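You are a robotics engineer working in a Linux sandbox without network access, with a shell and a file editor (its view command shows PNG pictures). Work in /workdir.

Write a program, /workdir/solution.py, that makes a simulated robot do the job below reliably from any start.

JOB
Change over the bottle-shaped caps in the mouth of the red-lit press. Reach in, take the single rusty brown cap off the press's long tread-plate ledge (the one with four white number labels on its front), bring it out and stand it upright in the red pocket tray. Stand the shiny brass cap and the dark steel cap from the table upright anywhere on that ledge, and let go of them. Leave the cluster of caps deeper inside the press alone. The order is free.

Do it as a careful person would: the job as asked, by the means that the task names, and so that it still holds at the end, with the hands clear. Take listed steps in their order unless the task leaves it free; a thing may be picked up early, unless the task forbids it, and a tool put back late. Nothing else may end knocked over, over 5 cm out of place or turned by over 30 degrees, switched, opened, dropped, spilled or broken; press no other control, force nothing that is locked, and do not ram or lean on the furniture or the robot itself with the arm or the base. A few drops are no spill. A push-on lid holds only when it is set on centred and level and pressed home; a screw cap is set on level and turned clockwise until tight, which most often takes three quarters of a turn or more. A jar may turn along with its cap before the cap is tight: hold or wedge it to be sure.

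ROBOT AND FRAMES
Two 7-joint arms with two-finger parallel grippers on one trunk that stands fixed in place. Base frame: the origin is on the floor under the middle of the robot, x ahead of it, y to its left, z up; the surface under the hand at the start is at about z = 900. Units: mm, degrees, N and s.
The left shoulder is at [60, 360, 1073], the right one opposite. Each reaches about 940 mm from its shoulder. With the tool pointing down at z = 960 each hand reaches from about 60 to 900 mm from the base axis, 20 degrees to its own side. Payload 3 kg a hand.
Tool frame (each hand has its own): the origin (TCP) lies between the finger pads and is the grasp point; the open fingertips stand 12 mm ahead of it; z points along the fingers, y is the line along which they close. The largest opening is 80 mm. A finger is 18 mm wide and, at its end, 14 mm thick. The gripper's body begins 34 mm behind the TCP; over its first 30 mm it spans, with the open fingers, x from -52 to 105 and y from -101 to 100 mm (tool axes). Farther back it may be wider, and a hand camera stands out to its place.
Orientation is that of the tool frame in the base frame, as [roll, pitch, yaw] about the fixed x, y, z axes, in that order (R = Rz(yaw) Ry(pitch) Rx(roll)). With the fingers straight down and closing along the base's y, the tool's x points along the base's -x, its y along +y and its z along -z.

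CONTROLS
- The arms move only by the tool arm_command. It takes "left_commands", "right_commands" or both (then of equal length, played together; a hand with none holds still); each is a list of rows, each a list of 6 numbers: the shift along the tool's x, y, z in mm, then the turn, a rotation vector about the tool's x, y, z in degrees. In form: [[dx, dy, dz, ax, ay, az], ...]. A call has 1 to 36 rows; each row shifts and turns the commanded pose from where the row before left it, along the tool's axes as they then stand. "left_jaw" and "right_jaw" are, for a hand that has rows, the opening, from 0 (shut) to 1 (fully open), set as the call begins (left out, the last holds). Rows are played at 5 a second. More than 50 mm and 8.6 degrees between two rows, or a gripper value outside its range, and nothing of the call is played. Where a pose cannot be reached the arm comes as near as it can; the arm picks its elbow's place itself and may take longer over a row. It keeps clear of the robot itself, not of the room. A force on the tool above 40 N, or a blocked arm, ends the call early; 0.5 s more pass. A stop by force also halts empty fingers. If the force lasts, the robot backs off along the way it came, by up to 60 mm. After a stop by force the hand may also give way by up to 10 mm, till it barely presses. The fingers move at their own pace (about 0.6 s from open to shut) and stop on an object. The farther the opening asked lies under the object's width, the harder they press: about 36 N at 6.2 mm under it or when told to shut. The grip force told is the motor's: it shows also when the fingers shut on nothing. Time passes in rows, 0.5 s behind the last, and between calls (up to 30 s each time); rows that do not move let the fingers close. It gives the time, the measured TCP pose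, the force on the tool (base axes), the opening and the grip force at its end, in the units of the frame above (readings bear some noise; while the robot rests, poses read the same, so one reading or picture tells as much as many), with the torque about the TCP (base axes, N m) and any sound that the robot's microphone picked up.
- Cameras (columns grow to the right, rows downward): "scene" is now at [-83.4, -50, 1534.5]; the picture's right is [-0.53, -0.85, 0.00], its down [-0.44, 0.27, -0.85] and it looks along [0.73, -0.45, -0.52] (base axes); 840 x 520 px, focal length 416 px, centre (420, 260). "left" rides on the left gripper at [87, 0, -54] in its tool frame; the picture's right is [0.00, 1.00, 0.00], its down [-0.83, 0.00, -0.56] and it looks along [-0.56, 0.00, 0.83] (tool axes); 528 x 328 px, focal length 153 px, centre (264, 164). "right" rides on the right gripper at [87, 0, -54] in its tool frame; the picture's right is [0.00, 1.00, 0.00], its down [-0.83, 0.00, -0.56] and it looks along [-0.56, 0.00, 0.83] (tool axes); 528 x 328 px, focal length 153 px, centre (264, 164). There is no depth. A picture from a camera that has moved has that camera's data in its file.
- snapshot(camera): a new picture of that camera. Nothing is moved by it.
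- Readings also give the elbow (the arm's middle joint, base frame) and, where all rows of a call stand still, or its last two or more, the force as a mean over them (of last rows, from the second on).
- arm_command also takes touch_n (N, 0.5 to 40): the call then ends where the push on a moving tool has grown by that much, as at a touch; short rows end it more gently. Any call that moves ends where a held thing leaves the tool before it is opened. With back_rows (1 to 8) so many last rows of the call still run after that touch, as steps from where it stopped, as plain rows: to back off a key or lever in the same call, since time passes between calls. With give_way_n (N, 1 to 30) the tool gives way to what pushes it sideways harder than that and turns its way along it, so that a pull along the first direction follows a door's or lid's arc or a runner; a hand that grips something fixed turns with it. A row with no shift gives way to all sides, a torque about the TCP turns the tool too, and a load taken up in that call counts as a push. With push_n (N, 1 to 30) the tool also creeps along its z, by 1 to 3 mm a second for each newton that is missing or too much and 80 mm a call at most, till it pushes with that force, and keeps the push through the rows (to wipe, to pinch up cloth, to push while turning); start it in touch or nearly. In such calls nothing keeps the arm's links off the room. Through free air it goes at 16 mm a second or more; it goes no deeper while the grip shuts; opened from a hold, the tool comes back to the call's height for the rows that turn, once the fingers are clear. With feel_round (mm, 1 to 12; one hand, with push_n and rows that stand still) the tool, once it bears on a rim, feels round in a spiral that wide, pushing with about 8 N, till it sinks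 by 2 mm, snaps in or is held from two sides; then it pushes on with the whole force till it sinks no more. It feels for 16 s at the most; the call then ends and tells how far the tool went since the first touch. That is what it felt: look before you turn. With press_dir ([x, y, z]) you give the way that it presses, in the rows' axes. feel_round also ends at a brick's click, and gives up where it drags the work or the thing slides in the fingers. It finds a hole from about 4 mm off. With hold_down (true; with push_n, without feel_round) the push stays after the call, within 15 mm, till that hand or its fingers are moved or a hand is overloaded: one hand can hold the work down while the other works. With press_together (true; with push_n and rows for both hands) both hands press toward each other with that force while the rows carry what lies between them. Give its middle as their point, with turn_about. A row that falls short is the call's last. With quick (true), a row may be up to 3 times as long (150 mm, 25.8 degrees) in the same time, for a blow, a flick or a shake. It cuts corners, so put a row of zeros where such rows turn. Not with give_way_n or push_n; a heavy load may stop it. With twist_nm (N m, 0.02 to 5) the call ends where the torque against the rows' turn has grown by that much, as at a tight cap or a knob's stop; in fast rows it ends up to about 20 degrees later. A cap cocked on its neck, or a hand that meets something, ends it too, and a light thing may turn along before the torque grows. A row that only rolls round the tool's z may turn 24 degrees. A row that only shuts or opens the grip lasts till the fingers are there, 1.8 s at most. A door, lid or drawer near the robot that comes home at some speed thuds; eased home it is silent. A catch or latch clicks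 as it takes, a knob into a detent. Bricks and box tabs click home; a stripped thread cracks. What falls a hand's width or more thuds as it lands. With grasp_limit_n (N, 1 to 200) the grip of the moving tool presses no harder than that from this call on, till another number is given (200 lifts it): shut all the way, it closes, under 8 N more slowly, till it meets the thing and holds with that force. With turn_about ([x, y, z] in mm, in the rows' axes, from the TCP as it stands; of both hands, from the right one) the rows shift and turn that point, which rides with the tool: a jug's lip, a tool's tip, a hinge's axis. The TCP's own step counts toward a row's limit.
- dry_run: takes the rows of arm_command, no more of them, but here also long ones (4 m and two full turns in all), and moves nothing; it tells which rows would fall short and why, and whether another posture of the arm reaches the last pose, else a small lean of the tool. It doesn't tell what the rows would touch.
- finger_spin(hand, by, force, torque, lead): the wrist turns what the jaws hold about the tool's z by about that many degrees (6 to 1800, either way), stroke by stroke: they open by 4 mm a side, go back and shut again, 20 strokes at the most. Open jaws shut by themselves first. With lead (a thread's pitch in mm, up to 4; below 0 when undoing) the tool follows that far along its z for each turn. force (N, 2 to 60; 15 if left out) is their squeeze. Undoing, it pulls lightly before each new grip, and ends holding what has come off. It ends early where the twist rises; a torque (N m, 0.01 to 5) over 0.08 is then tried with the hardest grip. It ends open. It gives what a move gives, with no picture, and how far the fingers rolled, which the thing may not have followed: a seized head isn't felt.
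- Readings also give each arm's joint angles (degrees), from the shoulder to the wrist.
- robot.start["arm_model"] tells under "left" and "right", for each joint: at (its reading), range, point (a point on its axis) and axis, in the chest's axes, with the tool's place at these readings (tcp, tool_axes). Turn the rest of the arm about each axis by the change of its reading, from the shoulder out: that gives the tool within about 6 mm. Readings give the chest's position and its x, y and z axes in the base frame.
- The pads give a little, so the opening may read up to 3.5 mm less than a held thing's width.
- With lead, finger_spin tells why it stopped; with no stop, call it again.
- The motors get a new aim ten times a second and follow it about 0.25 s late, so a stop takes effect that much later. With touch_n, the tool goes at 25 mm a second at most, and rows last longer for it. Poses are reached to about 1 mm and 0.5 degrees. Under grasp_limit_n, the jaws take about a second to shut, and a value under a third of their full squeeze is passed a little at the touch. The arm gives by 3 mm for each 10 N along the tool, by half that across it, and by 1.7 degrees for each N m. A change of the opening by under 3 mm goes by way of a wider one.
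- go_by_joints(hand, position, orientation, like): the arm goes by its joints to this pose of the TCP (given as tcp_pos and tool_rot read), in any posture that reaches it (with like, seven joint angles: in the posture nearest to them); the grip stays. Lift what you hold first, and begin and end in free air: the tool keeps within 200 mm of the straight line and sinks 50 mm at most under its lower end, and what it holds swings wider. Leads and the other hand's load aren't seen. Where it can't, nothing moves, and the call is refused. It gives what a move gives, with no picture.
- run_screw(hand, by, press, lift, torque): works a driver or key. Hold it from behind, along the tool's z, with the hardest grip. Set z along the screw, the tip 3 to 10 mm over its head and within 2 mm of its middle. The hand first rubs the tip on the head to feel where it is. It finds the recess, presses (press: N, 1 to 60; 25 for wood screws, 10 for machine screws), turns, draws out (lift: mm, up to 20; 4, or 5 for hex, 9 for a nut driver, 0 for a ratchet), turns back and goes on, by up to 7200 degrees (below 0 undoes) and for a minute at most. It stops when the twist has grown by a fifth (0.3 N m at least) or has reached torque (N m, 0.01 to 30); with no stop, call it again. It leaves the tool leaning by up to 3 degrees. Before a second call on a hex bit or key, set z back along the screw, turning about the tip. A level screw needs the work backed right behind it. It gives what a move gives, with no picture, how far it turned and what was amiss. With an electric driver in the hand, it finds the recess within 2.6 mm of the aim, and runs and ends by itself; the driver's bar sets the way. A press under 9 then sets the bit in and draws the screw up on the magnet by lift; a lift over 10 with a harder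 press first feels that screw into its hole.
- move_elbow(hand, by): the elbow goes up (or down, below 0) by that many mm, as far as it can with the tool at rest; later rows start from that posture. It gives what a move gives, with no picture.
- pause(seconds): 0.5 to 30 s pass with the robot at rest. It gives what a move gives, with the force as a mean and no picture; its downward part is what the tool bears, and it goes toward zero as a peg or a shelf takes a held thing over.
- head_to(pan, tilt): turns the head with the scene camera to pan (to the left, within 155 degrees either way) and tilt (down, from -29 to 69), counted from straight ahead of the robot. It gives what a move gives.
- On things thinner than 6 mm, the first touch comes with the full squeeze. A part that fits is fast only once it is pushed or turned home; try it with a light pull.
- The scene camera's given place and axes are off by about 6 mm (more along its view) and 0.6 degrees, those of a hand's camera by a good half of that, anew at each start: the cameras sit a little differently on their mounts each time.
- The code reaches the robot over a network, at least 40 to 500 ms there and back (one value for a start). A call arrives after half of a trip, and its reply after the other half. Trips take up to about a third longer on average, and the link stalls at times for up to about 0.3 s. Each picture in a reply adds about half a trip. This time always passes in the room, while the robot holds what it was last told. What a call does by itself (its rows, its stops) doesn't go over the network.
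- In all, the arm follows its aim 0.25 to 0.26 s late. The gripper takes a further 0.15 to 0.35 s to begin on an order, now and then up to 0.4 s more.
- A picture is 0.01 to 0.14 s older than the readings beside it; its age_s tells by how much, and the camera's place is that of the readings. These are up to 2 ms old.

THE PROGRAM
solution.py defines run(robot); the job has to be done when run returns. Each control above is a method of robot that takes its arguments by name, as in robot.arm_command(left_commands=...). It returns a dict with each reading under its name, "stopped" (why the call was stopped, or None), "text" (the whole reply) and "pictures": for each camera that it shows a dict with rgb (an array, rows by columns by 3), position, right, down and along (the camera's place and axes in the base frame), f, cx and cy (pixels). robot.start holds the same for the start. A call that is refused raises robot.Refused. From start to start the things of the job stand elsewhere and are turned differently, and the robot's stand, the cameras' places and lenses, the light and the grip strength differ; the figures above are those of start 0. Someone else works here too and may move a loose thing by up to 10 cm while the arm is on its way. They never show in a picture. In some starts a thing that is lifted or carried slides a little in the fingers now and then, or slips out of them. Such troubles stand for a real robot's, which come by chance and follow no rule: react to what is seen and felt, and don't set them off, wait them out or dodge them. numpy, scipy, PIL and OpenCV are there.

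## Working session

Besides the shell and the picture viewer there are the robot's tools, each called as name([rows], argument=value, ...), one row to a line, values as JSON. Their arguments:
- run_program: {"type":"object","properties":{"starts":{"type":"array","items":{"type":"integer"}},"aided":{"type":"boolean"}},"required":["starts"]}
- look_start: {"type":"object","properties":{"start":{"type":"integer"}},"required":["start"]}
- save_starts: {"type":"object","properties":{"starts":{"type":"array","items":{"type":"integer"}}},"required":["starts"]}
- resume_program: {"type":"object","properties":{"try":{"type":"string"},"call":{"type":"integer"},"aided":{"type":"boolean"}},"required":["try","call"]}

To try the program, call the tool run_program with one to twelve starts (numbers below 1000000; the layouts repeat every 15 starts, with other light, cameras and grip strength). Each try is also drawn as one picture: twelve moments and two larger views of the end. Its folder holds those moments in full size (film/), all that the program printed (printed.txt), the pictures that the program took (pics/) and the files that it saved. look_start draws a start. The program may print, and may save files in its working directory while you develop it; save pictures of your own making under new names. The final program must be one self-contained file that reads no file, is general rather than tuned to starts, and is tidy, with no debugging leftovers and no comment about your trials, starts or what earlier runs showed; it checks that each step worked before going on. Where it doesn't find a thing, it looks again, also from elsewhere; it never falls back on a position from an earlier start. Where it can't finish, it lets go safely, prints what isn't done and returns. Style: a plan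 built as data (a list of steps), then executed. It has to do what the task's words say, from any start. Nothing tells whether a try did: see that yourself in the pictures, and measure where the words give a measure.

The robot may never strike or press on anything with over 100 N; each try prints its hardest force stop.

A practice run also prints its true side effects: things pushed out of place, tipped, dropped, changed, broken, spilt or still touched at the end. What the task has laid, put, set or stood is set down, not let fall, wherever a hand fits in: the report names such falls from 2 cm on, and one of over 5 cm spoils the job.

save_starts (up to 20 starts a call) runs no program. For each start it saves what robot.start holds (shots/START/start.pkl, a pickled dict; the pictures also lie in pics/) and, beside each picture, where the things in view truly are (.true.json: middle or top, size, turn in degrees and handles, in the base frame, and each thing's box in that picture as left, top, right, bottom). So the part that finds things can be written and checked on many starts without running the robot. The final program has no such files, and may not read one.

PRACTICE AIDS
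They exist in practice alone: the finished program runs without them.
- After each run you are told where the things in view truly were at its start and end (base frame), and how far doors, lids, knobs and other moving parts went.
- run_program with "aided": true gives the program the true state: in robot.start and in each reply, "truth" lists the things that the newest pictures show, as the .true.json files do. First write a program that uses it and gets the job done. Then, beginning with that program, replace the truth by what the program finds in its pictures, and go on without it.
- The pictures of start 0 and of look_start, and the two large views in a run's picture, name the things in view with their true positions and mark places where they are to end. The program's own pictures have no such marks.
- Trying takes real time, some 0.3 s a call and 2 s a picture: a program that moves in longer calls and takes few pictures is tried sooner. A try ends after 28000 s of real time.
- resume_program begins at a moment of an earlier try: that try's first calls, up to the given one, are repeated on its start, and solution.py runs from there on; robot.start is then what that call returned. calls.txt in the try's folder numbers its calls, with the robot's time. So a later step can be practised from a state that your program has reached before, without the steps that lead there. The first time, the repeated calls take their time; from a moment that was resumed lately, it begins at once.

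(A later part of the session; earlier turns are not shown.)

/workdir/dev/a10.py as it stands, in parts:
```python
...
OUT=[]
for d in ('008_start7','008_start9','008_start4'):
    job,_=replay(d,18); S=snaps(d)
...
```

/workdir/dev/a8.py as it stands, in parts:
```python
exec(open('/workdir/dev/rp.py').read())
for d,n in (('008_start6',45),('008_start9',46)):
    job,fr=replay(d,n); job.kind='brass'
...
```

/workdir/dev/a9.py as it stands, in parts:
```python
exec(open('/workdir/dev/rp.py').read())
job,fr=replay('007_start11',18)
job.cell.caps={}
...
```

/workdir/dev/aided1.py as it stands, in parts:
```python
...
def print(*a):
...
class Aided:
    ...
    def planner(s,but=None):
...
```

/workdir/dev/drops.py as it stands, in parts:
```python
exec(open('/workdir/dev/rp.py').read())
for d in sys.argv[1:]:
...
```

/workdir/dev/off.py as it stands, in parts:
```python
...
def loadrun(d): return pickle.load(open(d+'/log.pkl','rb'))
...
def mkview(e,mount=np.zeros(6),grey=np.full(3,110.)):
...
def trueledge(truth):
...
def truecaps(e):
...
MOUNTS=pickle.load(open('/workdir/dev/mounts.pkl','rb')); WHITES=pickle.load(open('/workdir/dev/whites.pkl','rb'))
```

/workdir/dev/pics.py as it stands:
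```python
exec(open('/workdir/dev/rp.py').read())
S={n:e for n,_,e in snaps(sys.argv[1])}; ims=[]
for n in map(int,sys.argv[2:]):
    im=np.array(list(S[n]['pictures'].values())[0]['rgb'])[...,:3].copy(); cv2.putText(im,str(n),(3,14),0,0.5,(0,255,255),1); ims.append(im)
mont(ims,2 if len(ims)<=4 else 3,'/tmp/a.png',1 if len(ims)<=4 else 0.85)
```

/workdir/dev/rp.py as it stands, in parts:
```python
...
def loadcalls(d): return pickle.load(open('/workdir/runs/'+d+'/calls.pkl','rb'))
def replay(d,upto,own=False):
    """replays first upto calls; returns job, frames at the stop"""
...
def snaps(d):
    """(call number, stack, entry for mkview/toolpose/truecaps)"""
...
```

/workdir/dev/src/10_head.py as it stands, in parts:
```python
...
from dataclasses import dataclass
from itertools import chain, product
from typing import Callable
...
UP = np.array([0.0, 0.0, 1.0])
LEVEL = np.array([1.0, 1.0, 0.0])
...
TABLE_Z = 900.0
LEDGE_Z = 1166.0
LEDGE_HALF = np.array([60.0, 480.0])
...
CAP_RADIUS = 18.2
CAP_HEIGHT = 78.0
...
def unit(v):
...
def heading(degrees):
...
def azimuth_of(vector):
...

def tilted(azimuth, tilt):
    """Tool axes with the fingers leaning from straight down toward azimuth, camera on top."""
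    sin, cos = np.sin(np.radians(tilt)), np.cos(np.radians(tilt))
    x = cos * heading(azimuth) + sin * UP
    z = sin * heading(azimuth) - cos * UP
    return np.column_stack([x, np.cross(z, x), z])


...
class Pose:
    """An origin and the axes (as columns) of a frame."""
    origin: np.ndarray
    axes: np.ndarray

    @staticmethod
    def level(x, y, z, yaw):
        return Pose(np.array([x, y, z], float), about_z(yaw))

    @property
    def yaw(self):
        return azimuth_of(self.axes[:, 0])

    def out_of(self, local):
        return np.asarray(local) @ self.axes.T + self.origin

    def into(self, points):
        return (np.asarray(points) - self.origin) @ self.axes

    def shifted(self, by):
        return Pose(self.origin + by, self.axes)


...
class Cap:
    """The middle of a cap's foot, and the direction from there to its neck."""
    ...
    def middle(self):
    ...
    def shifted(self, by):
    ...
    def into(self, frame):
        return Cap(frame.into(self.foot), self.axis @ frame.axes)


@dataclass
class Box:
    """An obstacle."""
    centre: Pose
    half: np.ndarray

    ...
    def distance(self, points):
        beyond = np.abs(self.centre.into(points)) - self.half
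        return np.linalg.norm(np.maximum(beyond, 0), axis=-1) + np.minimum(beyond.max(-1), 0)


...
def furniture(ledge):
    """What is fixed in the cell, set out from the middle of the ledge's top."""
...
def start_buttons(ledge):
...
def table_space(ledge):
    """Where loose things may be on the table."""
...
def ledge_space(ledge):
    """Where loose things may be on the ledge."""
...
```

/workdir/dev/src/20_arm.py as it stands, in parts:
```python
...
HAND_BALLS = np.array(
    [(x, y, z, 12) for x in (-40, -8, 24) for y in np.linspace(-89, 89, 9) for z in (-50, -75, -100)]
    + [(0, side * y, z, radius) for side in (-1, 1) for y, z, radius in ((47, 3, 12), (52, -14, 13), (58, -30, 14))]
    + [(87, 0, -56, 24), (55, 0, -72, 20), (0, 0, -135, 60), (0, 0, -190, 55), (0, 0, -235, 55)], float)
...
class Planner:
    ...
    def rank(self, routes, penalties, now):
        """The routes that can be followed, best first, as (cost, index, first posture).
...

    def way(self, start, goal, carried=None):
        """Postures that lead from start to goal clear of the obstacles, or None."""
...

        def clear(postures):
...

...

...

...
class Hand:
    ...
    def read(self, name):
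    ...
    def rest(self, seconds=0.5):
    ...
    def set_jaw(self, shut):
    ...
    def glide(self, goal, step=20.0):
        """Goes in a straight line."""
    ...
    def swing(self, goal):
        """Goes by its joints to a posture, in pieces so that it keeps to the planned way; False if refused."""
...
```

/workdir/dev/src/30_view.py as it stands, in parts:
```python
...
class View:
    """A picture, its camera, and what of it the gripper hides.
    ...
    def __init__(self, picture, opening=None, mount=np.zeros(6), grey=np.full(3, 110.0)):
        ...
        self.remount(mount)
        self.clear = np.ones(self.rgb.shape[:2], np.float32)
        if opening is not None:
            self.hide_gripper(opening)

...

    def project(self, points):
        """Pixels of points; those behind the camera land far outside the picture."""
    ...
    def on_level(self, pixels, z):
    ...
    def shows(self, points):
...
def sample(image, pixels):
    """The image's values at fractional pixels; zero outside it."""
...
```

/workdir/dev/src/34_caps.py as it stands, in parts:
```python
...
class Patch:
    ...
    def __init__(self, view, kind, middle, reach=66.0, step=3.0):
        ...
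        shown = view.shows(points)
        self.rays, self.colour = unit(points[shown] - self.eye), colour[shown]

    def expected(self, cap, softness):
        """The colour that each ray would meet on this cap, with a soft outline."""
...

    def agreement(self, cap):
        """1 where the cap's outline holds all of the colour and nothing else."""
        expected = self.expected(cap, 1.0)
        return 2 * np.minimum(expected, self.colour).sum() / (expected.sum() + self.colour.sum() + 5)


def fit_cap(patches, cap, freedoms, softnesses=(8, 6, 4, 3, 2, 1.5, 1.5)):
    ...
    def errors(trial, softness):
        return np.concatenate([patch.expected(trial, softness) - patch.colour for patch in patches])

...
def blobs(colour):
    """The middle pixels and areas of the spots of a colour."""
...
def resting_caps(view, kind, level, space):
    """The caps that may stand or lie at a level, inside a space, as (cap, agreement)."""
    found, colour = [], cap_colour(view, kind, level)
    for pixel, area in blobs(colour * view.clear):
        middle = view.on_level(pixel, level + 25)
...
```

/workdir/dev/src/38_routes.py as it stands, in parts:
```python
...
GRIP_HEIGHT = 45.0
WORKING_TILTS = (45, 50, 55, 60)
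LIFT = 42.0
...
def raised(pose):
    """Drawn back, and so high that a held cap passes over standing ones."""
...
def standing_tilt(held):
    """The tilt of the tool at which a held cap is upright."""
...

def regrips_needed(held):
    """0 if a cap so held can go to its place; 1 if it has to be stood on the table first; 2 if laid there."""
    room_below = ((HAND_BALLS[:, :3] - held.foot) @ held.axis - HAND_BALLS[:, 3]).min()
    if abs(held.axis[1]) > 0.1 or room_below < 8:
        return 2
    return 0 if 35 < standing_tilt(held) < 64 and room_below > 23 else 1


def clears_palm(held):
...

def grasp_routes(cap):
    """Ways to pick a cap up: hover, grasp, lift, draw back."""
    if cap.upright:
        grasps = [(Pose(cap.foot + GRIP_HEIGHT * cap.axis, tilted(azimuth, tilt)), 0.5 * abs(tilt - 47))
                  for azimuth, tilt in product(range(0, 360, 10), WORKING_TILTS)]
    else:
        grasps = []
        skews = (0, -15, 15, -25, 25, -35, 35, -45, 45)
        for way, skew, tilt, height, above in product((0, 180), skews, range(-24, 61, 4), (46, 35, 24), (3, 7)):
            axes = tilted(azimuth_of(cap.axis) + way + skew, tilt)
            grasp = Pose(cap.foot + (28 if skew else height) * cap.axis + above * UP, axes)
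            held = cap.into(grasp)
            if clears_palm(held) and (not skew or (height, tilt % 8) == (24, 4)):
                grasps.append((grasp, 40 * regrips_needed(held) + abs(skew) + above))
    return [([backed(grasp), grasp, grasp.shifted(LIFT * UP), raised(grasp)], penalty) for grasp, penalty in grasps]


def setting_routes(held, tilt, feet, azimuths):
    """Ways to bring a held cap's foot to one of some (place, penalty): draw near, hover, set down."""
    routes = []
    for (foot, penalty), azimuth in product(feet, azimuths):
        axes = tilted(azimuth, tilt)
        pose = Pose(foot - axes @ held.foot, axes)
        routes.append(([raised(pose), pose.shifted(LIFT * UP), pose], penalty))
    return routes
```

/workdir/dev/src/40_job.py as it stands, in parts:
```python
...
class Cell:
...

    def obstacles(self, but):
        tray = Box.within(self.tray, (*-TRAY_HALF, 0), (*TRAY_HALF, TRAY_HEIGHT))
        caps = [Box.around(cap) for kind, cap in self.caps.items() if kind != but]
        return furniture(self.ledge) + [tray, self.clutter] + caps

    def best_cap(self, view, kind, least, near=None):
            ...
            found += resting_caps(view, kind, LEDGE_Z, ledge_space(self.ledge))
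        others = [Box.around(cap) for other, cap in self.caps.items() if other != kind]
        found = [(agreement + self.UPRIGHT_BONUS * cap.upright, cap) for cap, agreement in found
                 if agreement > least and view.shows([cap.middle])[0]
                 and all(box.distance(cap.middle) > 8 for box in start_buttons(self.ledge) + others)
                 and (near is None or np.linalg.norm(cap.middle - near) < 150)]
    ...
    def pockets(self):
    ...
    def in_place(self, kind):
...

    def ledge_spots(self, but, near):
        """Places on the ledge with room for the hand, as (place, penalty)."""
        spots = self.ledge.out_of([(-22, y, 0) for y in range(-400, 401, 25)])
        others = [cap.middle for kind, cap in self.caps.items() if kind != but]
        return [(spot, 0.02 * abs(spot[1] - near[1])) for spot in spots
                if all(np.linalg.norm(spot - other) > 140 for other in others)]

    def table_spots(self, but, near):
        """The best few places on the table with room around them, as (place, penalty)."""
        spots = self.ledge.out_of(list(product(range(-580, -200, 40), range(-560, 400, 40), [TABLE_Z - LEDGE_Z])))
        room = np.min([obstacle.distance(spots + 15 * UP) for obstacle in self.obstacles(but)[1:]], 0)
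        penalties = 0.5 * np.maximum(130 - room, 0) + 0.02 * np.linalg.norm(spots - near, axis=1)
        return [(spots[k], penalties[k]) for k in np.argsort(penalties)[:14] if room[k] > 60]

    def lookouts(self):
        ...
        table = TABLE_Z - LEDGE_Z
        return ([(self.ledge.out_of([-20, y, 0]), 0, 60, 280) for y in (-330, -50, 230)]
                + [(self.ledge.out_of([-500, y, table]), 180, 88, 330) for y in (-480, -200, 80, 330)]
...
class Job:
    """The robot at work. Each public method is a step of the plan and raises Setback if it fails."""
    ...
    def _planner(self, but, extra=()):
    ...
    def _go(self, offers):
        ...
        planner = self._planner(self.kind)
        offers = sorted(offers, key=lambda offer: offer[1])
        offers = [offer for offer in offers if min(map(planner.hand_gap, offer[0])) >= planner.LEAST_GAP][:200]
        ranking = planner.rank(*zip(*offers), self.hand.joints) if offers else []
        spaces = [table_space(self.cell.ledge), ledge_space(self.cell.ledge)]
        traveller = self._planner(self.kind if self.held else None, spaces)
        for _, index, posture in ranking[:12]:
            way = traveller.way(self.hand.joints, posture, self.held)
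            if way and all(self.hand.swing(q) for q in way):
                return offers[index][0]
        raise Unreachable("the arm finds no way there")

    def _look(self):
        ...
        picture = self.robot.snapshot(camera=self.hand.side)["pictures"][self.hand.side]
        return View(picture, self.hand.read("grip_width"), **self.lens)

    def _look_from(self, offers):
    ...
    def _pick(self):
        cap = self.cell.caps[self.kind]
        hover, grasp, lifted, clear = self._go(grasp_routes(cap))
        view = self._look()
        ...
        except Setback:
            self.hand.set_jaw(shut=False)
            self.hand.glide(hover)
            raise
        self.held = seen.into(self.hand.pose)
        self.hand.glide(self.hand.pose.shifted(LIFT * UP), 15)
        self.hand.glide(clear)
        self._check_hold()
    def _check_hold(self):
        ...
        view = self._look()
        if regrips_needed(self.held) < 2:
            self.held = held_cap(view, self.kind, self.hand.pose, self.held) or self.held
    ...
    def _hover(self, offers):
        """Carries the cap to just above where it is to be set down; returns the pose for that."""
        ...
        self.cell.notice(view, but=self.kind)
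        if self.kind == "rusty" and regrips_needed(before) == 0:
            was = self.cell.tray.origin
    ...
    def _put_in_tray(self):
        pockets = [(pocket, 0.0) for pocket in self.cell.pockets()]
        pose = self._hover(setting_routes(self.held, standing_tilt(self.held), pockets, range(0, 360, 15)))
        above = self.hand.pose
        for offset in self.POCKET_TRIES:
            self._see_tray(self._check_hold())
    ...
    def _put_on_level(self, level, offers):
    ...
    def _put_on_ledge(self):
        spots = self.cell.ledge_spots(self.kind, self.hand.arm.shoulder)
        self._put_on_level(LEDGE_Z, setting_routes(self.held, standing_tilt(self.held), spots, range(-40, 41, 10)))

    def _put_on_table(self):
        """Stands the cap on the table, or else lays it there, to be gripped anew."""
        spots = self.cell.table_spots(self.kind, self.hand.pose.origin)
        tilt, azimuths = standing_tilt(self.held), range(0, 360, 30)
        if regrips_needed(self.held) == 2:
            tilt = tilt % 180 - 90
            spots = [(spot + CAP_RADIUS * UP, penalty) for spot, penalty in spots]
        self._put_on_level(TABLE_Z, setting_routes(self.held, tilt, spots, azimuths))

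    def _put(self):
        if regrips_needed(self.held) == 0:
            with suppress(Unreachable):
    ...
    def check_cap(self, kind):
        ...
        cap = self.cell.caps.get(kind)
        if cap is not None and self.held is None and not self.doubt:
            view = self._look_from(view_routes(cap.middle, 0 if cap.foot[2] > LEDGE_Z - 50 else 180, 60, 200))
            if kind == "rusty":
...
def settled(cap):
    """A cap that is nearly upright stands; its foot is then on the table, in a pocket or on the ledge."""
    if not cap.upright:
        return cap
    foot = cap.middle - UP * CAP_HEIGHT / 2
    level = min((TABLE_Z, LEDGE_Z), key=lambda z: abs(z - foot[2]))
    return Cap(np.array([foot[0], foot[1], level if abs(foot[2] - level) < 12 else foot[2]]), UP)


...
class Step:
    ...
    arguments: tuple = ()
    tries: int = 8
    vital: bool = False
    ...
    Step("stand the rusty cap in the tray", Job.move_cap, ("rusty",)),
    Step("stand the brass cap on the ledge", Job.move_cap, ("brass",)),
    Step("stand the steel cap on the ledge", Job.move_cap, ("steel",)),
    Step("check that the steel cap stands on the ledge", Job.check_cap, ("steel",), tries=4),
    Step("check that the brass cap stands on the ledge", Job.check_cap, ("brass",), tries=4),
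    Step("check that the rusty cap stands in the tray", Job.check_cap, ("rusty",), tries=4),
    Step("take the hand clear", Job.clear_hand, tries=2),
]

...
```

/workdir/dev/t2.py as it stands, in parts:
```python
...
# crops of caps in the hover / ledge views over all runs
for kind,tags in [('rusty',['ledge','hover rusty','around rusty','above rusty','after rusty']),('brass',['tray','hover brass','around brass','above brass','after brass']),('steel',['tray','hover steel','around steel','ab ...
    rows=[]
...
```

View /tmp/a.png

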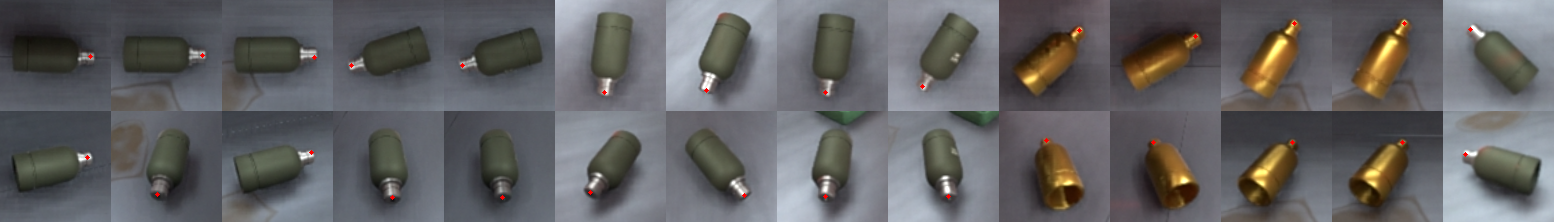

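```bash
cd /workdir/dev
python - <<'E'
def edit(p,*pairs):
    s=open(p).read()
    for a,b in pairs:
        assert s.count(a)==1,(p,a,s.count(a))
        s=s.replace(a,b)
    open(p,'w').write(s)
open('/workdir/dev/ed.py','w').write('''def edit(p,*pairs):
    p='/workdir/dev/src/'+p; s=open(p).read()
    for a,b in pairs:
        assert s.count(a)==1,(p,a,s.count(a))
        s=s.replace(a,b)
    open(p,'w').write(s)
''')
edit('src/10_head.py',
('''def tilted(azimuth, tilt):''','''def outside(beyond):
    """The signed distance from a solid, given how far a point lies beyond each pair of its faces."""
    return np.linalg.norm(np.maximum(beyond, 0), axis=-1) + np.minimum(beyond.max(-1), 0)


def tilted(azimuth, tilt):'''),
('''        return Cap(frame.into(self.foot), self.axis @ frame.axes)
''','''        return Cap(frame.into(self.foot), self.axis @ frame.axes)

    def distance(self, points):
        height = (points - self.foot) @ self.axis
        radial = np.linalg.norm(points - self.foot - height[..., None] * self.axis, axis=-1)
        return np.min([outside(np.stack([radial - radius, np.abs(height - top / 2) - top / 2], -1))
                       for radius, top in ((CAP_RADIUS + 2, 60), (11, CAP_HEIGHT + 1))], 0)
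'''),
('''    @staticmethod
    def around(cap):
        side = unit(np.cross(cap.axis, heading(0) if cap.axis[2] > 0.7 else UP))
        axes = np.column_stack([side, np.cross(cap.axis, side), cap.axis])
        return Box(Pose(cap.middle, axes), np.array([CAP_RADIUS, CAP_RADIUS, CAP_HEIGHT / 2]))

''',''),
('''        beyond = np.abs(self.centre.into(points)) - self.half
        return np.linalg.norm(np.maximum(beyond, 0), axis=-1) + np.minimum(beyond.max(-1), 0)
''','''        return outside(np.abs(self.centre.into(points)) - self.half)
'''))
edit('src/30_view.py',
('''        self.clear = np.ones(self.rgb.shape[:2], np.float32)
''','''        self.clear = np.ones(self.rgb.shape[:2], np.float32)
        self.murky = np.zeros_like(self.clear)
'''),
('''    def project(self, points):''','''    def mark_press(self, ledge):
        """Marks as murky what lies behind the ledge: the inside of the press has the colours of caps."""
        pixels = np.moveaxis(np.indices(self.clear.shape)[::-1], 0, -1)
        level = LEDGE_Z if self.camera.origin[2] > LEDGE_Z else TABLE_Z
        self.murky = np.float32(ledge.into(self.on_level(pixels, level))[..., 0] > LEDGE_HALF[0] + 4)

    def project(self, points):'''))
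edit('src/34_caps.py',
('''        self.rays, self.colour = unit(points[shown] - self.eye), colour[shown]
''','''        self.rays, self.colour = unit(points[shown] - self.eye), colour[shown]
        self.trust = 1 - 0.75 * sample(view.murky, view.project(points[shown]))
'''),
('''    def agreement(self, cap):
        """1 where the cap's outline holds all of the colour and nothing else."""
        expected = self.expected(cap, 1.0)
        return 2 * np.minimum(expected, self.colour).sum() / (expected.sum() + self.colour.sum() + 5)
''','''    def errors(self, cap, softness):
        """Colour that is missing within the cap's outline, and (below zero) colour that is found outside it."""
        errors = self.expected(cap, softness) - self.colour
        return np.where(errors > 0, errors, errors * self.trust)

    def agreement(self, cap):
        """1 where the cap's outline holds all of the colour and nothing else."""
        expected = self.expected(cap, 1.0)
        both = np.minimum(expected, self.colour)
        return 2 * both.sum() / ((expected + both + self.trust * (self.colour - both)).sum() + 5)
'''),
("patch.expected(trial, softness) - patch.colour for patch","patch.errors(trial, softness) for patch"),
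("blobs(colour * view.clear)","blobs(colour * view.clear * (1 - view.murky))"))
edit('src/38_routes.py',
('''def regrips_needed(held):
    """0 if a cap so held can go to its place; 1 if it has to be stood on the table first; 2 if laid there."""
    room_below = ((HAND_BALLS[:, :3] - held.foot) @ held.axis - HAND_BALLS[:, 3]).min()
    if abs(held.axis[1]) > 0.1 or room_below < 8:
        return 2
    return 0 if 35 < standing_tilt(held) < 64 and room_below > 23 else 1
''','''def regrips_needed(held, kind):
    """0 if a cap so held can go to its place; 1 if it has to be stood on the table first; 2 if laid there."""
    room_below = ((HAND_BALLS[:, :3] - held.foot) @ held.axis - HAND_BALLS[:, 3]).min()
    if abs(held.axis[1]) > 0.1 or room_below < 7:
        return 2
    tilt = standing_tilt(held)
    camera_above, camera_below = 33 < tilt < 66 and room_below > 21, -50 < tilt < -33
    return 0 if camera_above or (camera_below and kind != "rusty") else 1
'''),
('''def grasp_routes(cap):''','''def grasp_routes(cap, kind):'''),
('''        grasps = [(Pose(cap.foot + GRIP_HEIGHT * cap.axis, tilted(azimuth, tilt)), 0.5 * abs(tilt - 47))
                  for azimuth, tilt in product(range(0, 360, 10), WORKING_TILTS)]
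''','''        grasps = [(Pose(cap.foot + GRIP_HEIGHT * cap.axis, tilted(azimuth, tilt)), penalty)
                  for azimuth, (tilt, penalty) in product(range(0, 360, 10), TILT_PENALTIES.items())]
'''),
("WORKING_TILTS = (45, 50, 55, 60)","TILT_PENALTIES = {45: 0, 50: 1, 55: 3, 60: 6, 38: 12, 28: 50}"),
('''        skews = (0, -15, 15, -25, 25, -35, 35, -45, 45)
        for way, skew, tilt, height, above in product((0, 180), skews, range(-24, 61, 4), (46, 35, 24), (3, 7)):
            axes = tilted(azimuth_of(cap.axis) + way + skew, tilt)
            grasp = Pose(cap.foot + (28 if skew else height) * cap.axis + above * UP, axes)
            held = cap.into(grasp)
            if clears_palm(held) and (not skew or (height, tilt % 8) == (24, 4)):
                grasps.append((grasp, 40 * regrips_needed(held) + abs(skew) + above))
''','''        square = product((0,), range(-28, 61, 4), (49, 38, 26))
        askew = product((-15, 15, -25, 25, -35, 35, -45, 45), range(-20, 61, 10), (28,))
        for (skew, tilt, height), way, above in product(chain(square, askew), (0, 180), (2, 6)):
            axes = tilted(azimuth_of(cap.axis) + way + skew, tilt)
            grasp = Pose(cap.foot + height * cap.axis + above * UP, axes)
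            held = cap.into(grasp)
            regrips = regrips_needed(held, kind)
            if clears_palm(held):
                grasps.append((grasp, 45 * regrips + 0.3 * abs(tilt) * (regrips == 2) + abs(skew) + above))
'''),
('''def setting_routes(held, tilt, feet, azimuths):
    """Ways to bring a held cap's foot to one of some (place, penalty): draw near, hover, set down."""
    routes = []
    for (foot, penalty), azimuth in product(feet, azimuths):
        axes = tilted(azimuth, tilt)
        pose = Pose(foot - axes @ held.foot, axes)
        routes.append(([raised(pose), pose.shifted(LIFT * UP), pose], penalty))
    return routes
''','''def setting_route(pose):
    """The way to set a cap down: draw near, hover, set down."""
    return [raised(pose), pose.shifted(LIFT * UP), pose]


def standing_routes(held, spots, azimuths=range(0, 360, 15)):
    """Ways to stand a held cap on one of some (place, penalty), with the fingers pointing toward an azimuth."""
    tilt = standing_tilt(held)
    turns = [tilted(azimuth + 180 * (tilt < 0), tilt) for azimuth in azimuths]
    return [(setting_route(Pose(spot - axes @ held.foot, axes)), penalty) for spot, penalty in spots for axes in turns]


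def laying_routes(held, spots):
    """Ways to lay a held cap on one of some (place, penalty); it is best picked up with its neck toward the press."""
    turns = [tilted(azimuth, standing_tilt(held) % 180 - 90) for azimuth in range(0, 360, 20)]
    return [(setting_route(Pose(spot + CAP_RADIUS * UP - axes @ held.middle, axes)),
             penalty + 0.4 * abs(azimuth_of(axes @ held.axis))) for spot, penalty in spots for axes in turns]
'''))
edit('src/40_job.py',
("caps = [Box.around(cap) for kind, cap in self.caps.items() if kind != but]\n        return furniture(self.ledge) + [tray, self.clutter] + caps","return furniture(self.ledge) + [tray, self.clutter] + self.caps_but(but)"),
('''    def obstacles(self, but):''','''    def caps_but(self, but):
        return [cap for kind, cap in self.caps.items() if kind != but]

    def obstacles(self, but):'''),
("        others = [Box.around(cap) for other, cap in self.caps.items() if other != kind]\n",""),
("all(box.distance(cap.middle) > 8 for box in start_buttons(self.ledge) + others)","all(other.distance(cap.middle) > 8 for other in start_buttons(self.ledge) + self.caps_but(kind))"),
('''    def ledge_spots(self, but, near):''','''    def room_around(self, spot, but):
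        return min((np.linalg.norm(spot - cap.middle) for cap in self.caps_but(but)), default=np.inf)

    def pocket_spots(self, but):
        """The pockets, as (place, penalty); the best leave room to pick up the other caps."""
        return [(spot, 0.15 * max(260 - self.room_around(spot, but), 0)) for spot in self.pockets()]

    def ledge_spots(self, but, near):'''),
('''        others = [cap.middle for kind, cap in self.caps.items() if kind != but]
        return [(spot, 0.02 * abs(spot[1] - near[1])) for spot in spots
                if all(np.linalg.norm(spot - other) > 140 for other in others)]
''','''        return [(spot, 0.02 * abs(spot[1] - near[1])) for spot in spots if self.room_around(spot, but) > 140]
'''),
("product(range(-580, -200, 40), range(-560, 400, 40)","product(range(-560, -240, 40), range(-560, 400, 40)"),
("        penalties = 0.5 * np.maximum(130 - room, 0) + 0.02 * np.linalg.norm(spots - near, axis=1)\n        return [(spots[k], penalties[k]) for k in np.argsort(penalties)[:14] if room[k] > 60]",
 "        penalties = 0.3 * np.maximum(130 - room, 0) + 0.05 * np.linalg.norm((spots - near) * LEVEL, axis=1)\n        return [(spots[k], penalties[k]) for k in np.argsort(penalties)[:16] if room[k] > 60]"),
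("0, 60, 280) for y in (-330, -50, 230)]","0, 75, 260) for y in (-330, -50, 230)]"),
('''        offers = sorted(offers, key=lambda offer: offer[1])
        offers = [offer for offer in offers if min(map(planner.hand_gap, offer[0])) >= planner.LEAST_GAP][:200]
        ranking = planner.rank(*zip(*offers), self.hand.joints) if offers else []
        spaces = [table_space(self.cell.ledge), ledge_space(self.cell.ledge)]
        traveller = self._planner(self.kind if self.held else None, spaces)
        for _, index, posture in ranking[:12]:
            way = traveller.way(self.hand.joints, posture, self.held)
            if way and all(self.hand.swing(q) for q in way):
                return offers[index][0]
''','''        spaces = [table_space(self.cell.ledge), ledge_space(self.cell.ledge)]
        traveller = self._planner(self.kind if self.held else None, spaces)
        for route, posture in islice(planner.choices(offers, self.hand.joints), 24):
            way = traveller.way(self.hand.joints, posture, self.held)
            if way and all(self.hand.swing(q) for q in way):
                return route
'''),
('''        return View(picture, self.hand.read("grip_width"), **self.lens)
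''','''        view = View(picture, self.hand.read("grip_width"), **self.lens)
        view.mark_press(self.cell.ledge)
        return view
'''),
("grasp_routes(cap))","grasp_routes(cap, self.kind))"),
("        if regrips_needed(self.held) < 2:","        if 20 < standing_tilt(self.held) < 80:"),
("regrips_needed(before) == 0","regrips_needed(before, self.kind) == 0"),
('''        pockets = [(pocket, 0.0) for pocket in self.cell.pockets()]
        pose = self._hover(setting_routes(self.held, standing_tilt(self.held), pockets, range(0, 360, 15)))
        above = self.hand.pose
''','''        pose = self._hover(standing_routes(self.held, self.cell.pocket_spots(self.kind)))
'''),
("setting_routes(self.held, standing_tilt(self.held), spots, range(-40, 41, 10))","standing_routes(self.held, spots, range(-40, 41, 10))"),
('''        spots = self.cell.table_spots(self.kind, self.hand.pose.origin)
        tilt, azimuths = standing_tilt(self.held), range(0, 360, 30)
        if regrips_needed(self.held) == 2:
            tilt = tilt % 180 - 90
            spots = [(spot + CAP_RADIUS * UP, penalty) for spot, penalty in spots]
        self._put_on_level(TABLE_Z, setting_routes(self.held, tilt, spots, azimuths))
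''','''        spots = self.cell.table_spots(self.kind, self.hand.arm.shoulder + 370 * heading(0))
        if regrips_needed(self.held, self.kind) < 2:
            with suppress(Unreachable):
                return self._put_on_level(TABLE_Z, standing_routes(self.held, spots))
        self._put_on_level(TABLE_Z, laying_routes(self.held, spots))
'''),
("        if regrips_needed(self.held) == 0:","        if regrips_needed(self.held, self.kind) == 0:"),
('''        if cap is not None and self.held is None and not self.doubt:
''','''        if cap is not None and self.held is None and not self.doubt and self.cell.in_place(kind):
'''),
('''            self.hand.set_jaw(shut=False)
            self.hand.rest(2.0)
''','''            self.hand.set_jaw(shut=False)
            pose = self.hand.pose
            if min(space.distance(pose.origin) for space in self.cell.spaces()) < 30:
                with suppress(Setback):
                    self.hand.glide(pose.shifted(-50 * pose.axes[:, 2] + 20 * UP))
'''),
("        spaces = [table_space(self.cell.ledge), ledge_space(self.cell.ledge)]\n        traveller = self._planner(self.kind if self.held else None, spaces)","        traveller = self._planner(self.kind if self.held else None, self.cell.spaces())"),
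('''    def caps_but(self, but):''','''    def spaces(self):
        return [table_space(self.ledge), ledge_space(self.ledge)]

    def caps_but(self, but):'''),
('''    """A cap that is nearly upright stands; its foot is then on the table, in a pocket or on the ledge."""
    if not cap.upright:
        return cap
    foot = cap.middle - UP * CAP_HEIGHT / 2
    level = min((TABLE_Z, LEDGE_Z), key=lambda z: abs(z - foot[2]))
    return Cap(np.array([foot[0], foot[1], level if abs(foot[2] - level) < 12 else foot[2]]), UP)
''','''    """A cap that nearly stands or lies on the table or on the ledge does so exactly."""
    if cap.upright:
        axis, height, within = UP, CAP_HEIGHT / 2, 12
    elif abs(cap.axis[2]) < 0.2:
        axis, height, within = unit(cap.axis * LEVEL), CAP_RADIUS, 7
    else:
        return cap
    sinks = np.array([TABLE_Z, LEDGE_Z]) + height - cap.middle[2]
    sink = next(iter(sinks[np.abs(sinks) < within]), 0)
    return Cap(cap.middle + sink * UP - axis * CAP_HEIGHT / 2, axis)
'''),
("    tries: int = 8","    tries: int = 12"),
('''    Step("stand the brass cap on the ledge", Job.move_cap, ("brass",)),
    Step("stand the steel cap on the ledge", Job.move_cap, ("steel",)),
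    Step("check that the steel cap stands on the ledge", Job.check_cap, ("steel",), tries=4),
    Step("check that the brass cap stands on the ledge", Job.check_cap, ("brass",), tries=4),
    Step("check that the rusty cap stands in the tray", Job.check_cap, ("rusty",), tries=4),
''','''    Step("stand the steel cap on the ledge", Job.move_cap, ("steel",)),
    Step("stand the brass cap on the ledge", Job.move_cap, ("brass",)),
    Step("check that the brass cap stands on the ledge", Job.check_cap, ("brass",)),
    Step("check that the steel cap stands on the ledge", Job.check_cap, ("steel",)),
    Step("check that the rusty cap stands in the tray", Job.check_cap, ("rusty",)),
'''))
edit('src/10_head.py',("import chain, product","import chain, islice, product"))
edit('src/20_arm.py',
('''    def way(self, start, goal, carried=None):''','''    def choices(self, offers, now):
        """Of some (route, penalty), those that can be followed, about best first, as (route, first posture)."""
        roomy = (offer for offer in sorted(offers, key=lambda offer: offer[1])
                 if min(map(self.hand_gap, offer[0])) >= self.LEAST_GAP)
        while batch := list(islice(roomy, 150)):
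            for _, index, posture in self.rank(*zip(*batch), now)[:12]:
                yield batch[index][0], posture

    def way(self, start, goal, carried=None):'''))
E
./build.sh dev
cat > a11.py <<'E'
exec(open('/workdir/dev/rp.py').read())
from collections import defaultdict
R=defaultdict(list)
def add(e,v,ld,tag):
    v.mark_press(ld); t=truecaps(e).get('rusty')
    if t is None or t['centre'][2]<1190 or t['tilt']>3 or v.camera.origin[2]<1250: return
    c=np.array(t['centre'])
    if not v.shows([c])[0] or np.linalg.norm(c-v.camera.origin)>480: return
    C=resting_caps(v,'rusty',1166,ledge_space(ld))
    up=max([(a,np.linalg.norm(x.middle-c)) for x,a in C if x.upright and np.linalg.norm(x.middle-c)<60],default=(0,0))
    ly=max([a for x,a in C if not x.upright and np.linalg.norm(x.middle-c)<60],default=0); bad=max([a for x,a in C if np.linalg.norm(x.middle-c)>=60],default=0)
    R[tag].append((*up,ly-up[0],bad))
for d in WHITES:
    L=loadrun(d)
    for e in L:
        if e['tag'] in('ledge','hover rusty'): add(e,mkview(e,MOUNTS[d],WHITES[d]),trueledge(L[0]['truth']),e['tag'])
for d in ('007_start11','008_start4','008_start1','008_start6','008_start7','008_start9','008_start13'):
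    job,_=replay(d,18)
    for n,st,e in snaps(d)[5:8]:
        if '_pick' not in st: add(e,mkview(e,**job.lens),trueledge(loadcalls(d)[0]['truth']),'new')
for k,r in R.items(): print(k,len(r),'min',np.min(r,0),'med',np.median(r,0),'max',np.max(r,0))
E
python a11.py
```

```text
1508 lines
ledge 26 min [ 0.8   0.48 -0.1   0.  ] med [ 0.91  3.51 -0.04  0.  ] max [ 0.94  9.04 -0.    0.  ]
hover rusty 13 min [ 0.88  0.23 -0.2   0.  ] med [ 0.91  1.22 -0.18  0.  ] max [0.95 2.54 0.01 0.  ]
new 8 min [ 0.81  0.41 -0.22  0.  ] med [ 0.86  1.72 -0.04  0.  ] max [ 0.94  3.19 -0.03  0.  ]
```

run_program(starts=[4,6,7,9,12,14], aided=true)

```text
start 4: the program ran to its end; ended at 1889 s after 1136 calls; force stops 0; side effects: cap stock tipped; picture: runs/009_start4/film.png
truly, at the start (base frame, mm): rusty cap middle [895.0, -418.0, 1205.0], turned -116.0 degrees; pocket tray middle [287.0, -430.0, 915.0], turned -90.0 degrees; brass master cap middle [283.0, -273.0, 939.0], turned -45.0 degrees; tread plate ledge top [855.0, -100.0, 1166.0], turned -90.0 degrees; stock steel cap middle [320.0, -11.0, 939.0], turned -152.0 degrees; left start button middle [485.0, 155.0, 962.0], slid to -0.0 (shut 0.0, open 4.0)
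truly, at the end (base frame, mm): rusty cap middle [319.0, -494.0, 945.0], turned 57.0 degrees; pocket tray middle [287.0, -430.0, 915.0], turned -90.0 degrees; brass master cap middle [839.0, -350.0, 1205.0], turned -23.0 degrees; tread plate ledge top [855.0, -100.0, 1166.0], turned -90.0 degrees; stock steel cap middle [830.0, -291.0, 918.0], turned 80.0 degrees; right start button middle [485.0, -355.0, 962.0], slid to -0.0 (shut 0.0, open 4.0); scouring sponge middle [467.0, -210.0, 916.0]; pocket tray middle [485.0, -560.0, 915.0], turned -93.0 degrees
truly, parts that move: left start button slides from 0 (shut) to 4 (open) mm: -0 at the start, -0 to -0 on the way, -0 at the end; right start button slides from 0 (shut) to 4 (open) mm: -0 at the start, -0 to -0 on the way, -0 at the end; gauge plunger slides from 0 (shut) to 32 (open) mm: -0 at the start, -0 to -0 on the way, -0 at the end; parts scale tare button slides from 0 (shut) to 2 (open) mm: -0 at the start, -0 to -0 on the way, -0 at the end; right pin carriage slides from 0 (shut) to 485 (open) mm: 215 at the start, 215 to 215 on the way, 215 at the end; right press ram slides from 0 (shut) to 92 (open) mm: 0.1 at the start, 0.1 to 0.1 on the way, 0.1 at the end; inner right press ram slides from 0 (shut) to 92 (open) mm: 0.1 at the start, 0.1 to 0.1 on the way, 0.1 at the end; left pin carriage slides from 0 (shut) to 485 (open) mm: 0 at the start, 0 to 0 on the way, 0 at the end
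stand the steel cap on the ledge: the fingers are empty
stand the steel cap on the ledge: it is nowhere to be seen
stand the steel cap on the ledge: it is nowhere to be seen
stand the steel cap on the ledge: it is nowhere to be seen
stand the steel cap on the ledge: it is nowhere to be seen
stand the steel cap on the ledge: it is nowhere to be seen
stand the steel cap on the ledge: it is nowhere to be seen
stand the steel cap on the ledge: it is nowhere to be seen
stand the steel cap on the ledge: it is nowhere to be seen
stand the steel cap on the ledge: it is nowhere to be seen
stand the steel cap on the ledge: it is nowhere to be seen
stand the steel cap on the ledge: it is nowhere to be seen
stand the brass cap on the ledge: the fingers are empty
stand the brass cap on the ledge: the fingers are empty
check that the steel cap stands on the ledge: it is nowhere to be seen
check that the steel cap stands on the ledge: it is nowhere to be seen
check that the steel cap stands on the ledge: it is nowhere to be seen
check that the steel cap stands on the ledge: it is nowhere to be seen
check that the steel cap stands on the ledge: it is nowhere to be seen
check that the steel cap stands on the ledge: it is nowhere to be seen
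check that the steel cap stands on the ledge: it is nowhere to be seen
check that the steel cap stands on the ledge: it is nowhere to be seen
check that the steel cap stands on the ledge: it is nowhere to be seen
check that the steel cap stands on the ledge: it is nowhere to be seen
check that the steel cap stands on the ledge: it is nowhere to be seen
check that the steel cap stands on the ledge: it is nowhere to be seen
Not done: stand the steel cap on the ledge; check that the steel cap stands on the ledge
cpu 121 clock 1888.4

start 6: the program ran to its end; ended at 248 s after 127 calls; force stops 0; side effects: none; picture: runs/009_start6/film.png
truly, at the start (base frame, mm): rusty cap middle [905.0, 313.0, 1205.0], turned -112.0 degrees; pocket tray middle [316.0, 320.0, 915.0], turned -90.0 degrees; brass master cap middle [298.0, 488.0, 939.0], turned 33.0 degrees; tread plate ledge top [905.0, 650.0, 1166.0], turned -90.0 degrees; stock steel cap middle [339.0, 584.0, 939.0], turned -177.0 degrees; breaker box door middle [587.0, -722.0, 1102.0], turned to 0.0 degrees (shut 0.0, open 115.0); wash pan middle [515.0, -350.0, 948.0], turned -90.0 degrees
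truly, at the end (base frame, mm): rusty cap middle [346.0, 257.0, 945.0], turned 69.0 degrees; pocket tray middle [316.0, 320.0, 915.0], turned -90.0 degrees; brass master cap middle [881.0, 498.0, 1205.0], turned 154.0 degrees; tread plate ledge top [905.0, 650.0, 1166.0], turned -90.0 degrees; stock steel cap middle [881.0, 348.0, 1205.0], turned 12.0 degrees; right start button middle [535.0, 395.0, 962.0], slid to -0.0 (shut 0.0, open 4.0); scouring sponge middle [496.0, 540.0, 916.0]; pocket tray middle [514.0, 190.0, 915.0], turned -93.0 degrees
truly, parts that move: breaker box door turns from 0 (shut) to 115 (open) degrees: 0 at the start, 0 to 0 on the way, 0 at the end; right start button slides from 0 (shut) to 4 (open) mm: -0 at the start, -0 to -0 on the way, -0 at the end; gauge plunger slides from 0 (shut) to 32 (open) mm: -0 at the start, -0 to -0 on the way, -0 at the end; parts scale tare button slides from 0 (shut) to 2 (open) mm: -0 at the start, -0 to -0 on the way, -0 at the end; right pin carriage slides from 0 (shut) to 485 (open) mm: 215 at the start, 215 to 215 on the way, 215 at the end; right press ram slides from 0 (shut) to 92 (open) mm: 0.1 at the start, 0.1 to 0.1 on the way, 0.1 at the end; left start button slides from 0 (shut) to 4 (open) mm: -0 at the start, -0 to -0 on the way, -0 at the end; inner right press ram slides from 0 (shut) to 92 (open) mm: 0.1 at the start, 0.1 to 0.1 on the way, 0.1 at the end
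check that the rusty cap stands in the tray: the arm finds no way there
All three caps are in place.
cpu 19 clock 247.8

start 7: the program ran to its end; ended at 432 s after 250 calls; force stops 0; side effects: none; picture: runs/009_start7/film.png
truly, at the start (base frame, mm): rusty cap middle [872.0, -483.0, 1205.0], turned -59.0 degrees; pocket tray middle [289.0, -480.0, 915.0], turned -90.0 degrees; brass master cap middle [290.0, -297.0, 939.0], turned 167.0 degrees; tread plate ledge top [855.0, -150.0, 1166.0], turned -90.0 degrees; stock steel cap middle [321.0, 18.0, 939.0], turned 143.0 degrees; left start button middle [485.0, 105.0, 962.0], slid to -0.0 (shut 0.0, open 4.0)
truly, at the end (base frame, mm): rusty cap middle [322.0, -542.0, 945.0], turned 70.0 degrees; pocket tray middle [289.0, -480.0, 915.0], turned -90.0 degrees; brass master cap middle [834.0, -498.0, 1205.0], turned -82.0 degrees; tread plate ledge top [855.0, -150.0, 1166.0], turned -90.0 degrees; stock steel cap middle [832.0, -350.0, 1205.0], turned 163.0 degrees; right start button middle [485.0, -405.0, 962.0], slid to -0.0 (shut 0.0, open 4.0); scouring sponge middle [469.0, -260.0, 916.0]; pocket tray middle [487.0, -610.0, 915.0], turned -93.0 degrees
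truly, parts that move: left start button slides from 0 (shut) to 4 (open) mm: -0 at the start, -0 to -0 on the way, -0 at the end; right start button slides from 0 (shut) to 4 (open) mm: -0 at the start, -0 to -0 on the way, -0 at the end; gauge plunger slides from 0 (shut) to 32 (open) mm: -0 at the start, -0 to -0 on the way, -0 at the end; parts scale tare button slides from 0 (shut) to 2 (open) mm: -0 at the start, -0 to -0 on the way, -0 at the end; right pin carriage slides from 0 (shut) to 485 (open) mm: 215 at the start, 215 to 215 on the way, 215 at the end; right press ram slides from 0 (shut) to 92 (open) mm: 0.1 at the start, 0.1 to 0.1 on the way, 0.1 at the end
stand the rusty cap in the tray: the fingers are empty
stand the rusty cap in the tray: the fingers are empty
stand the rusty cap in the tray: the fingers are empty
stand the rusty cap in the tray: the fingers are empty
stand the brass cap on the ledge: the fingers are empty
All three caps are in place.
cpu 49 clock 432.3

start 9: the program ran to its end; ended at 292 s after 180 calls; force stops 0; side effects: none; picture: runs/009_start9/film.png
truly, at the start (base frame, mm): rusty cap middle [868.0, -413.0, 1205.0], turned 13.0 degrees; pocket tray middle [338.0, -424.0, 915.0], turned 65.0 degrees; brass master cap middle [342.0, -233.0, 939.0], turned -124.0 degrees; tread plate ledge top [855.0, -100.0, 1166.0], turned -90.0 degrees; stock steel cap middle [360.0, -116.0, 939.0], turned -139.0 degrees; right start button middle [485.0, -355.0, 962.0], slid to -0.0 (shut 0.0, open 4.0); left start button middle [485.0, 155.0, 962.0], slid to -0.0 (shut 0.0, open 4.0)
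truly, at the end (base frame, mm): rusty cap middle [285.0, -471.0, 945.0], turned 174.0 degrees; pocket tray middle [284.0, -402.0, 915.0], turned 64.0 degrees; brass master cap middle [840.0, -200.0, 1205.0], turned 156.0 degrees; tread plate ledge top [855.0, -100.0, 1166.0], turned -90.0 degrees; stock steel cap middle [833.0, -347.0, 1205.0], turned 41.0 degrees; right start button middle [485.0, -355.0, 962.0], slid to -0.0 (shut 0.0, open 4.0); scouring sponge middle [531.0, -210.0, 916.0]; pocket tray middle [549.0, -560.0, 915.0], turned -93.0 degrees
truly, parts that move: right start button slides from 0 (shut) to 4 (open) mm: -0 at the start, -0 to -0 on the way, -0 at the end; left start button slides from 0 (shut) to 4 (open) mm: -0 at the start, -0 to -0 on the way, -0 at the end; parts scale tare button slides from 0 (shut) to 2 (open) mm: -0 at the start, -0 to -0 on the way, -0 at the end; right pin carriage slides from 0 (shut) to 485 (open) mm: 215 at the start, 215 to 215 on the way, 215 at the end; right press ram slides from 0 (shut) to 92 (open) mm: 0.1 at the start, 0.1 to 0.1 on the way, 0.1 at the end; inner right press ram slides from 0 (shut) to 92 (open) mm: 0.1 at the start, 0.1 to 0.1 on the way, 0.1 at the end; left pin carriage slides from 0 (shut) to 485 (open) mm: 0 at the start, 0 to 0 on the way, 0 at the end
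stand the brass cap on the ledge: the cap did not come to rest where it should
stand the brass cap on the ledge: the cap did not come to rest where it should
stand the brass cap on the ledge: the cap did not come to rest where it should
stand the brass cap on the ledge: the cap did not come to rest where it should
stand the brass cap on the ledge: the cap did not come to rest where it should
stand the brass cap on the ledge: the fingers are empty
All three caps are in place.
cpu 34 clock 292.3

start 12: the program ran to its end; ended at 180 s after 108 calls; force stops 0; side effects: none; picture: runs/009_start12/film.png
truly, at the start (base frame, mm): rusty cap middle [879.0, -421.0, 1205.0], turned -102.0 degrees; pocket tray middle [377.0, -430.0, 915.0], turned -90.0 degrees; brass master cap middle [347.0, -255.0, 939.0], turned -112.0 degrees; tread plate ledge top [855.0, -100.0, 1166.0], turned -90.0 degrees; stock steel cap middle [406.0, -75.0, 939.0], turned 64.0 degrees; left start button middle [485.0, 155.0, 962.0], slid to -0.0 (shut 0.0, open 4.0)
truly, at the end (base frame, mm): rusty cap middle [408.0, -494.0, 945.0], turned 73.0 degrees; pocket tray middle [377.0, -430.0, 915.0], turned -90.0 degrees; brass master cap middle [832.0, -199.0, 1205.0], turned 8.0 degrees; tread plate ledge top [855.0, -100.0, 1166.0], turned -90.0 degrees; stock steel cap middle [833.0, -351.0, 1205.0], turned -107.0 degrees; right start button middle [485.0, -355.0, 962.0], slid to -0.0 (shut 0.0, open 4.0); scouring sponge middle [557.0, -210.0, 916.0]; pocket tray middle [575.0, -560.0, 915.0], turned -93.0 degrees
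truly, parts that move: left start button slides from 0 (shut) to 4 (open) mm: -0 at the start, -0 to -0 on the way, -0 at the end; right start button slides from 0 (shut) to 4 (open) mm: -0 at the start, -0 to -0 on the way, -0 at the end; parts scale tare button slides from 0 (shut) to 2 (open) mm: -0 at the start, -0 to -0 on the way, -0 at the end; right pin carriage slides from 0 (shut) to 485 (open) mm: 215 at the start, 215 to 215 on the way, 215 at the end; right press ram slides from 0 (shut) to 92 (open) mm: 0.1 at the start, 0.1 to 0.1 on the way, 0.1 at the end; inner right press ram slides from 0 (shut) to 92 (open) mm: 0.1 at the start, 0.1 to 0.1 on the way, 0.1 at the end
All three caps are in place.
cpu 18 clock 180.1

start 14: the program ran to its end; ended at 495 s after 303 calls; force stops 0; side effects: none; picture: runs/009_start14/film.png
truly, at the start (base frame, mm): rusty cap middle [875.0, -361.0, 1205.0], turned 91.0 degrees; pocket tray middle [369.0, -380.0, 915.0], turned -90.0 degrees; brass master cap middle [368.0, -216.0, 939.0], turned -4.0 degrees; tread plate ledge top [855.0, -50.0, 1166.0], turned -90.0 degrees; stock steel cap middle [385.0, -87.0, 939.0], turned 51.0 degrees; left start button middle [485.0, 205.0, 962.0], slid to -0.0 (shut 0.0, open 4.0)
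truly, at the end (base frame, mm): rusty cap middle [400.0, -443.0, 945.0], turned -97.0 degrees; pocket tray middle [369.0, -380.0, 915.0], turned -90.0 degrees; brass master cap middle [833.0, -350.0, 1205.0], turned 75.0 degrees; tread plate ledge top [855.0, -50.0, 1166.0], turned -90.0 degrees; stock steel cap middle [832.0, -201.0, 1205.0], turned -47.0 degrees; right start button middle [485.0, -305.0, 962.0], slid to -0.0 (shut 0.0, open 4.0); scouring sponge middle [552.0, -177.0, 916.0]; pocket tray middle [567.0, -510.0, 915.0], turned -93.0 degrees
truly, parts that move: left start button slides from 0 (shut) to 4 (open) mm: -0 at the start, -0 to -0 on the way, -0 at the end; gauge plunger slides from 0 (shut) to 32 (open) mm: -0 at the start, -0 to -0 on the way, -0 at the end; right start button slides from 0 (shut) to 4 (open) mm: -0 at the start, -0 to -0 on the way, -0 at the end; parts scale tare button slides from 0 (shut) to 2 (open) mm: -0 at the start, -0 to -0 on the way, -0 at the end; right pin carriage slides from 0 (shut) to 485 (open) mm: 215 at the start, 215 to 215 on the way, 215 at the end; right press ram slides from 0 (shut) to 92 (open) mm: 0.1 at the start, 0.1 to 0.1 on the way, 0.1 at the end; inner right press ram slides from 0 (shut) to 92 (open) mm: 0.1 at the start, 0.1 to 0.1 on the way, 0.1 at the end
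stand the steel cap on the ledge: the fingers are empty
stand the steel cap on the ledge: the arm finds no way there
stand the steel cap on the ledge: the arm finds no way there
stand the steel cap on the ledge: the arm finds no way there
stand the steel cap on the ledge: the arm finds no way there
stand the steel cap on the ledge: the arm finds no way there
stand the steel cap on the ledge: the arm finds no way there
stand the steel cap on the ledge: the arm finds no way there
stand the steel cap on the ledge: the arm finds no way there
stand the steel cap on the ledge: the arm finds no way there
stand the steel cap on the ledge: the arm finds no way there
stand the steel cap on the ledge: the arm finds no way there
stand the brass cap on the ledge: the cap did not come to rest where it should
stand the brass cap on the ledge: the cap did not come to rest where it should
stand the brass cap on the ledge: the cap slid in the fingers
stand the brass cap on the ledge: the cap slid in the fingers
check that the steel cap stands on the ledge: the arm finds no way there
check that the steel cap stands on the ledge: the arm finds no way there
check that the steel cap stands on the ledge: the arm finds no way there
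check that the steel cap stands on the ledge: the arm finds no way there
check that the steel cap stands on the ledge: the arm finds no way there
check that the steel cap stands on the ledge: the arm finds no way there
check that the steel cap stands on the ledge: the arm finds no way there
check that the steel cap stands on the ledge: the arm finds no way there
check that the steel cap stands on the ledge: the arm finds no way there
check that the steel cap stands on the ledge: the fingers are empty
check that the rusty cap stands in the tray: the cap is not where it was
Not done: stand the steel cap on the ledge
cpu 88 clock 494.7
```

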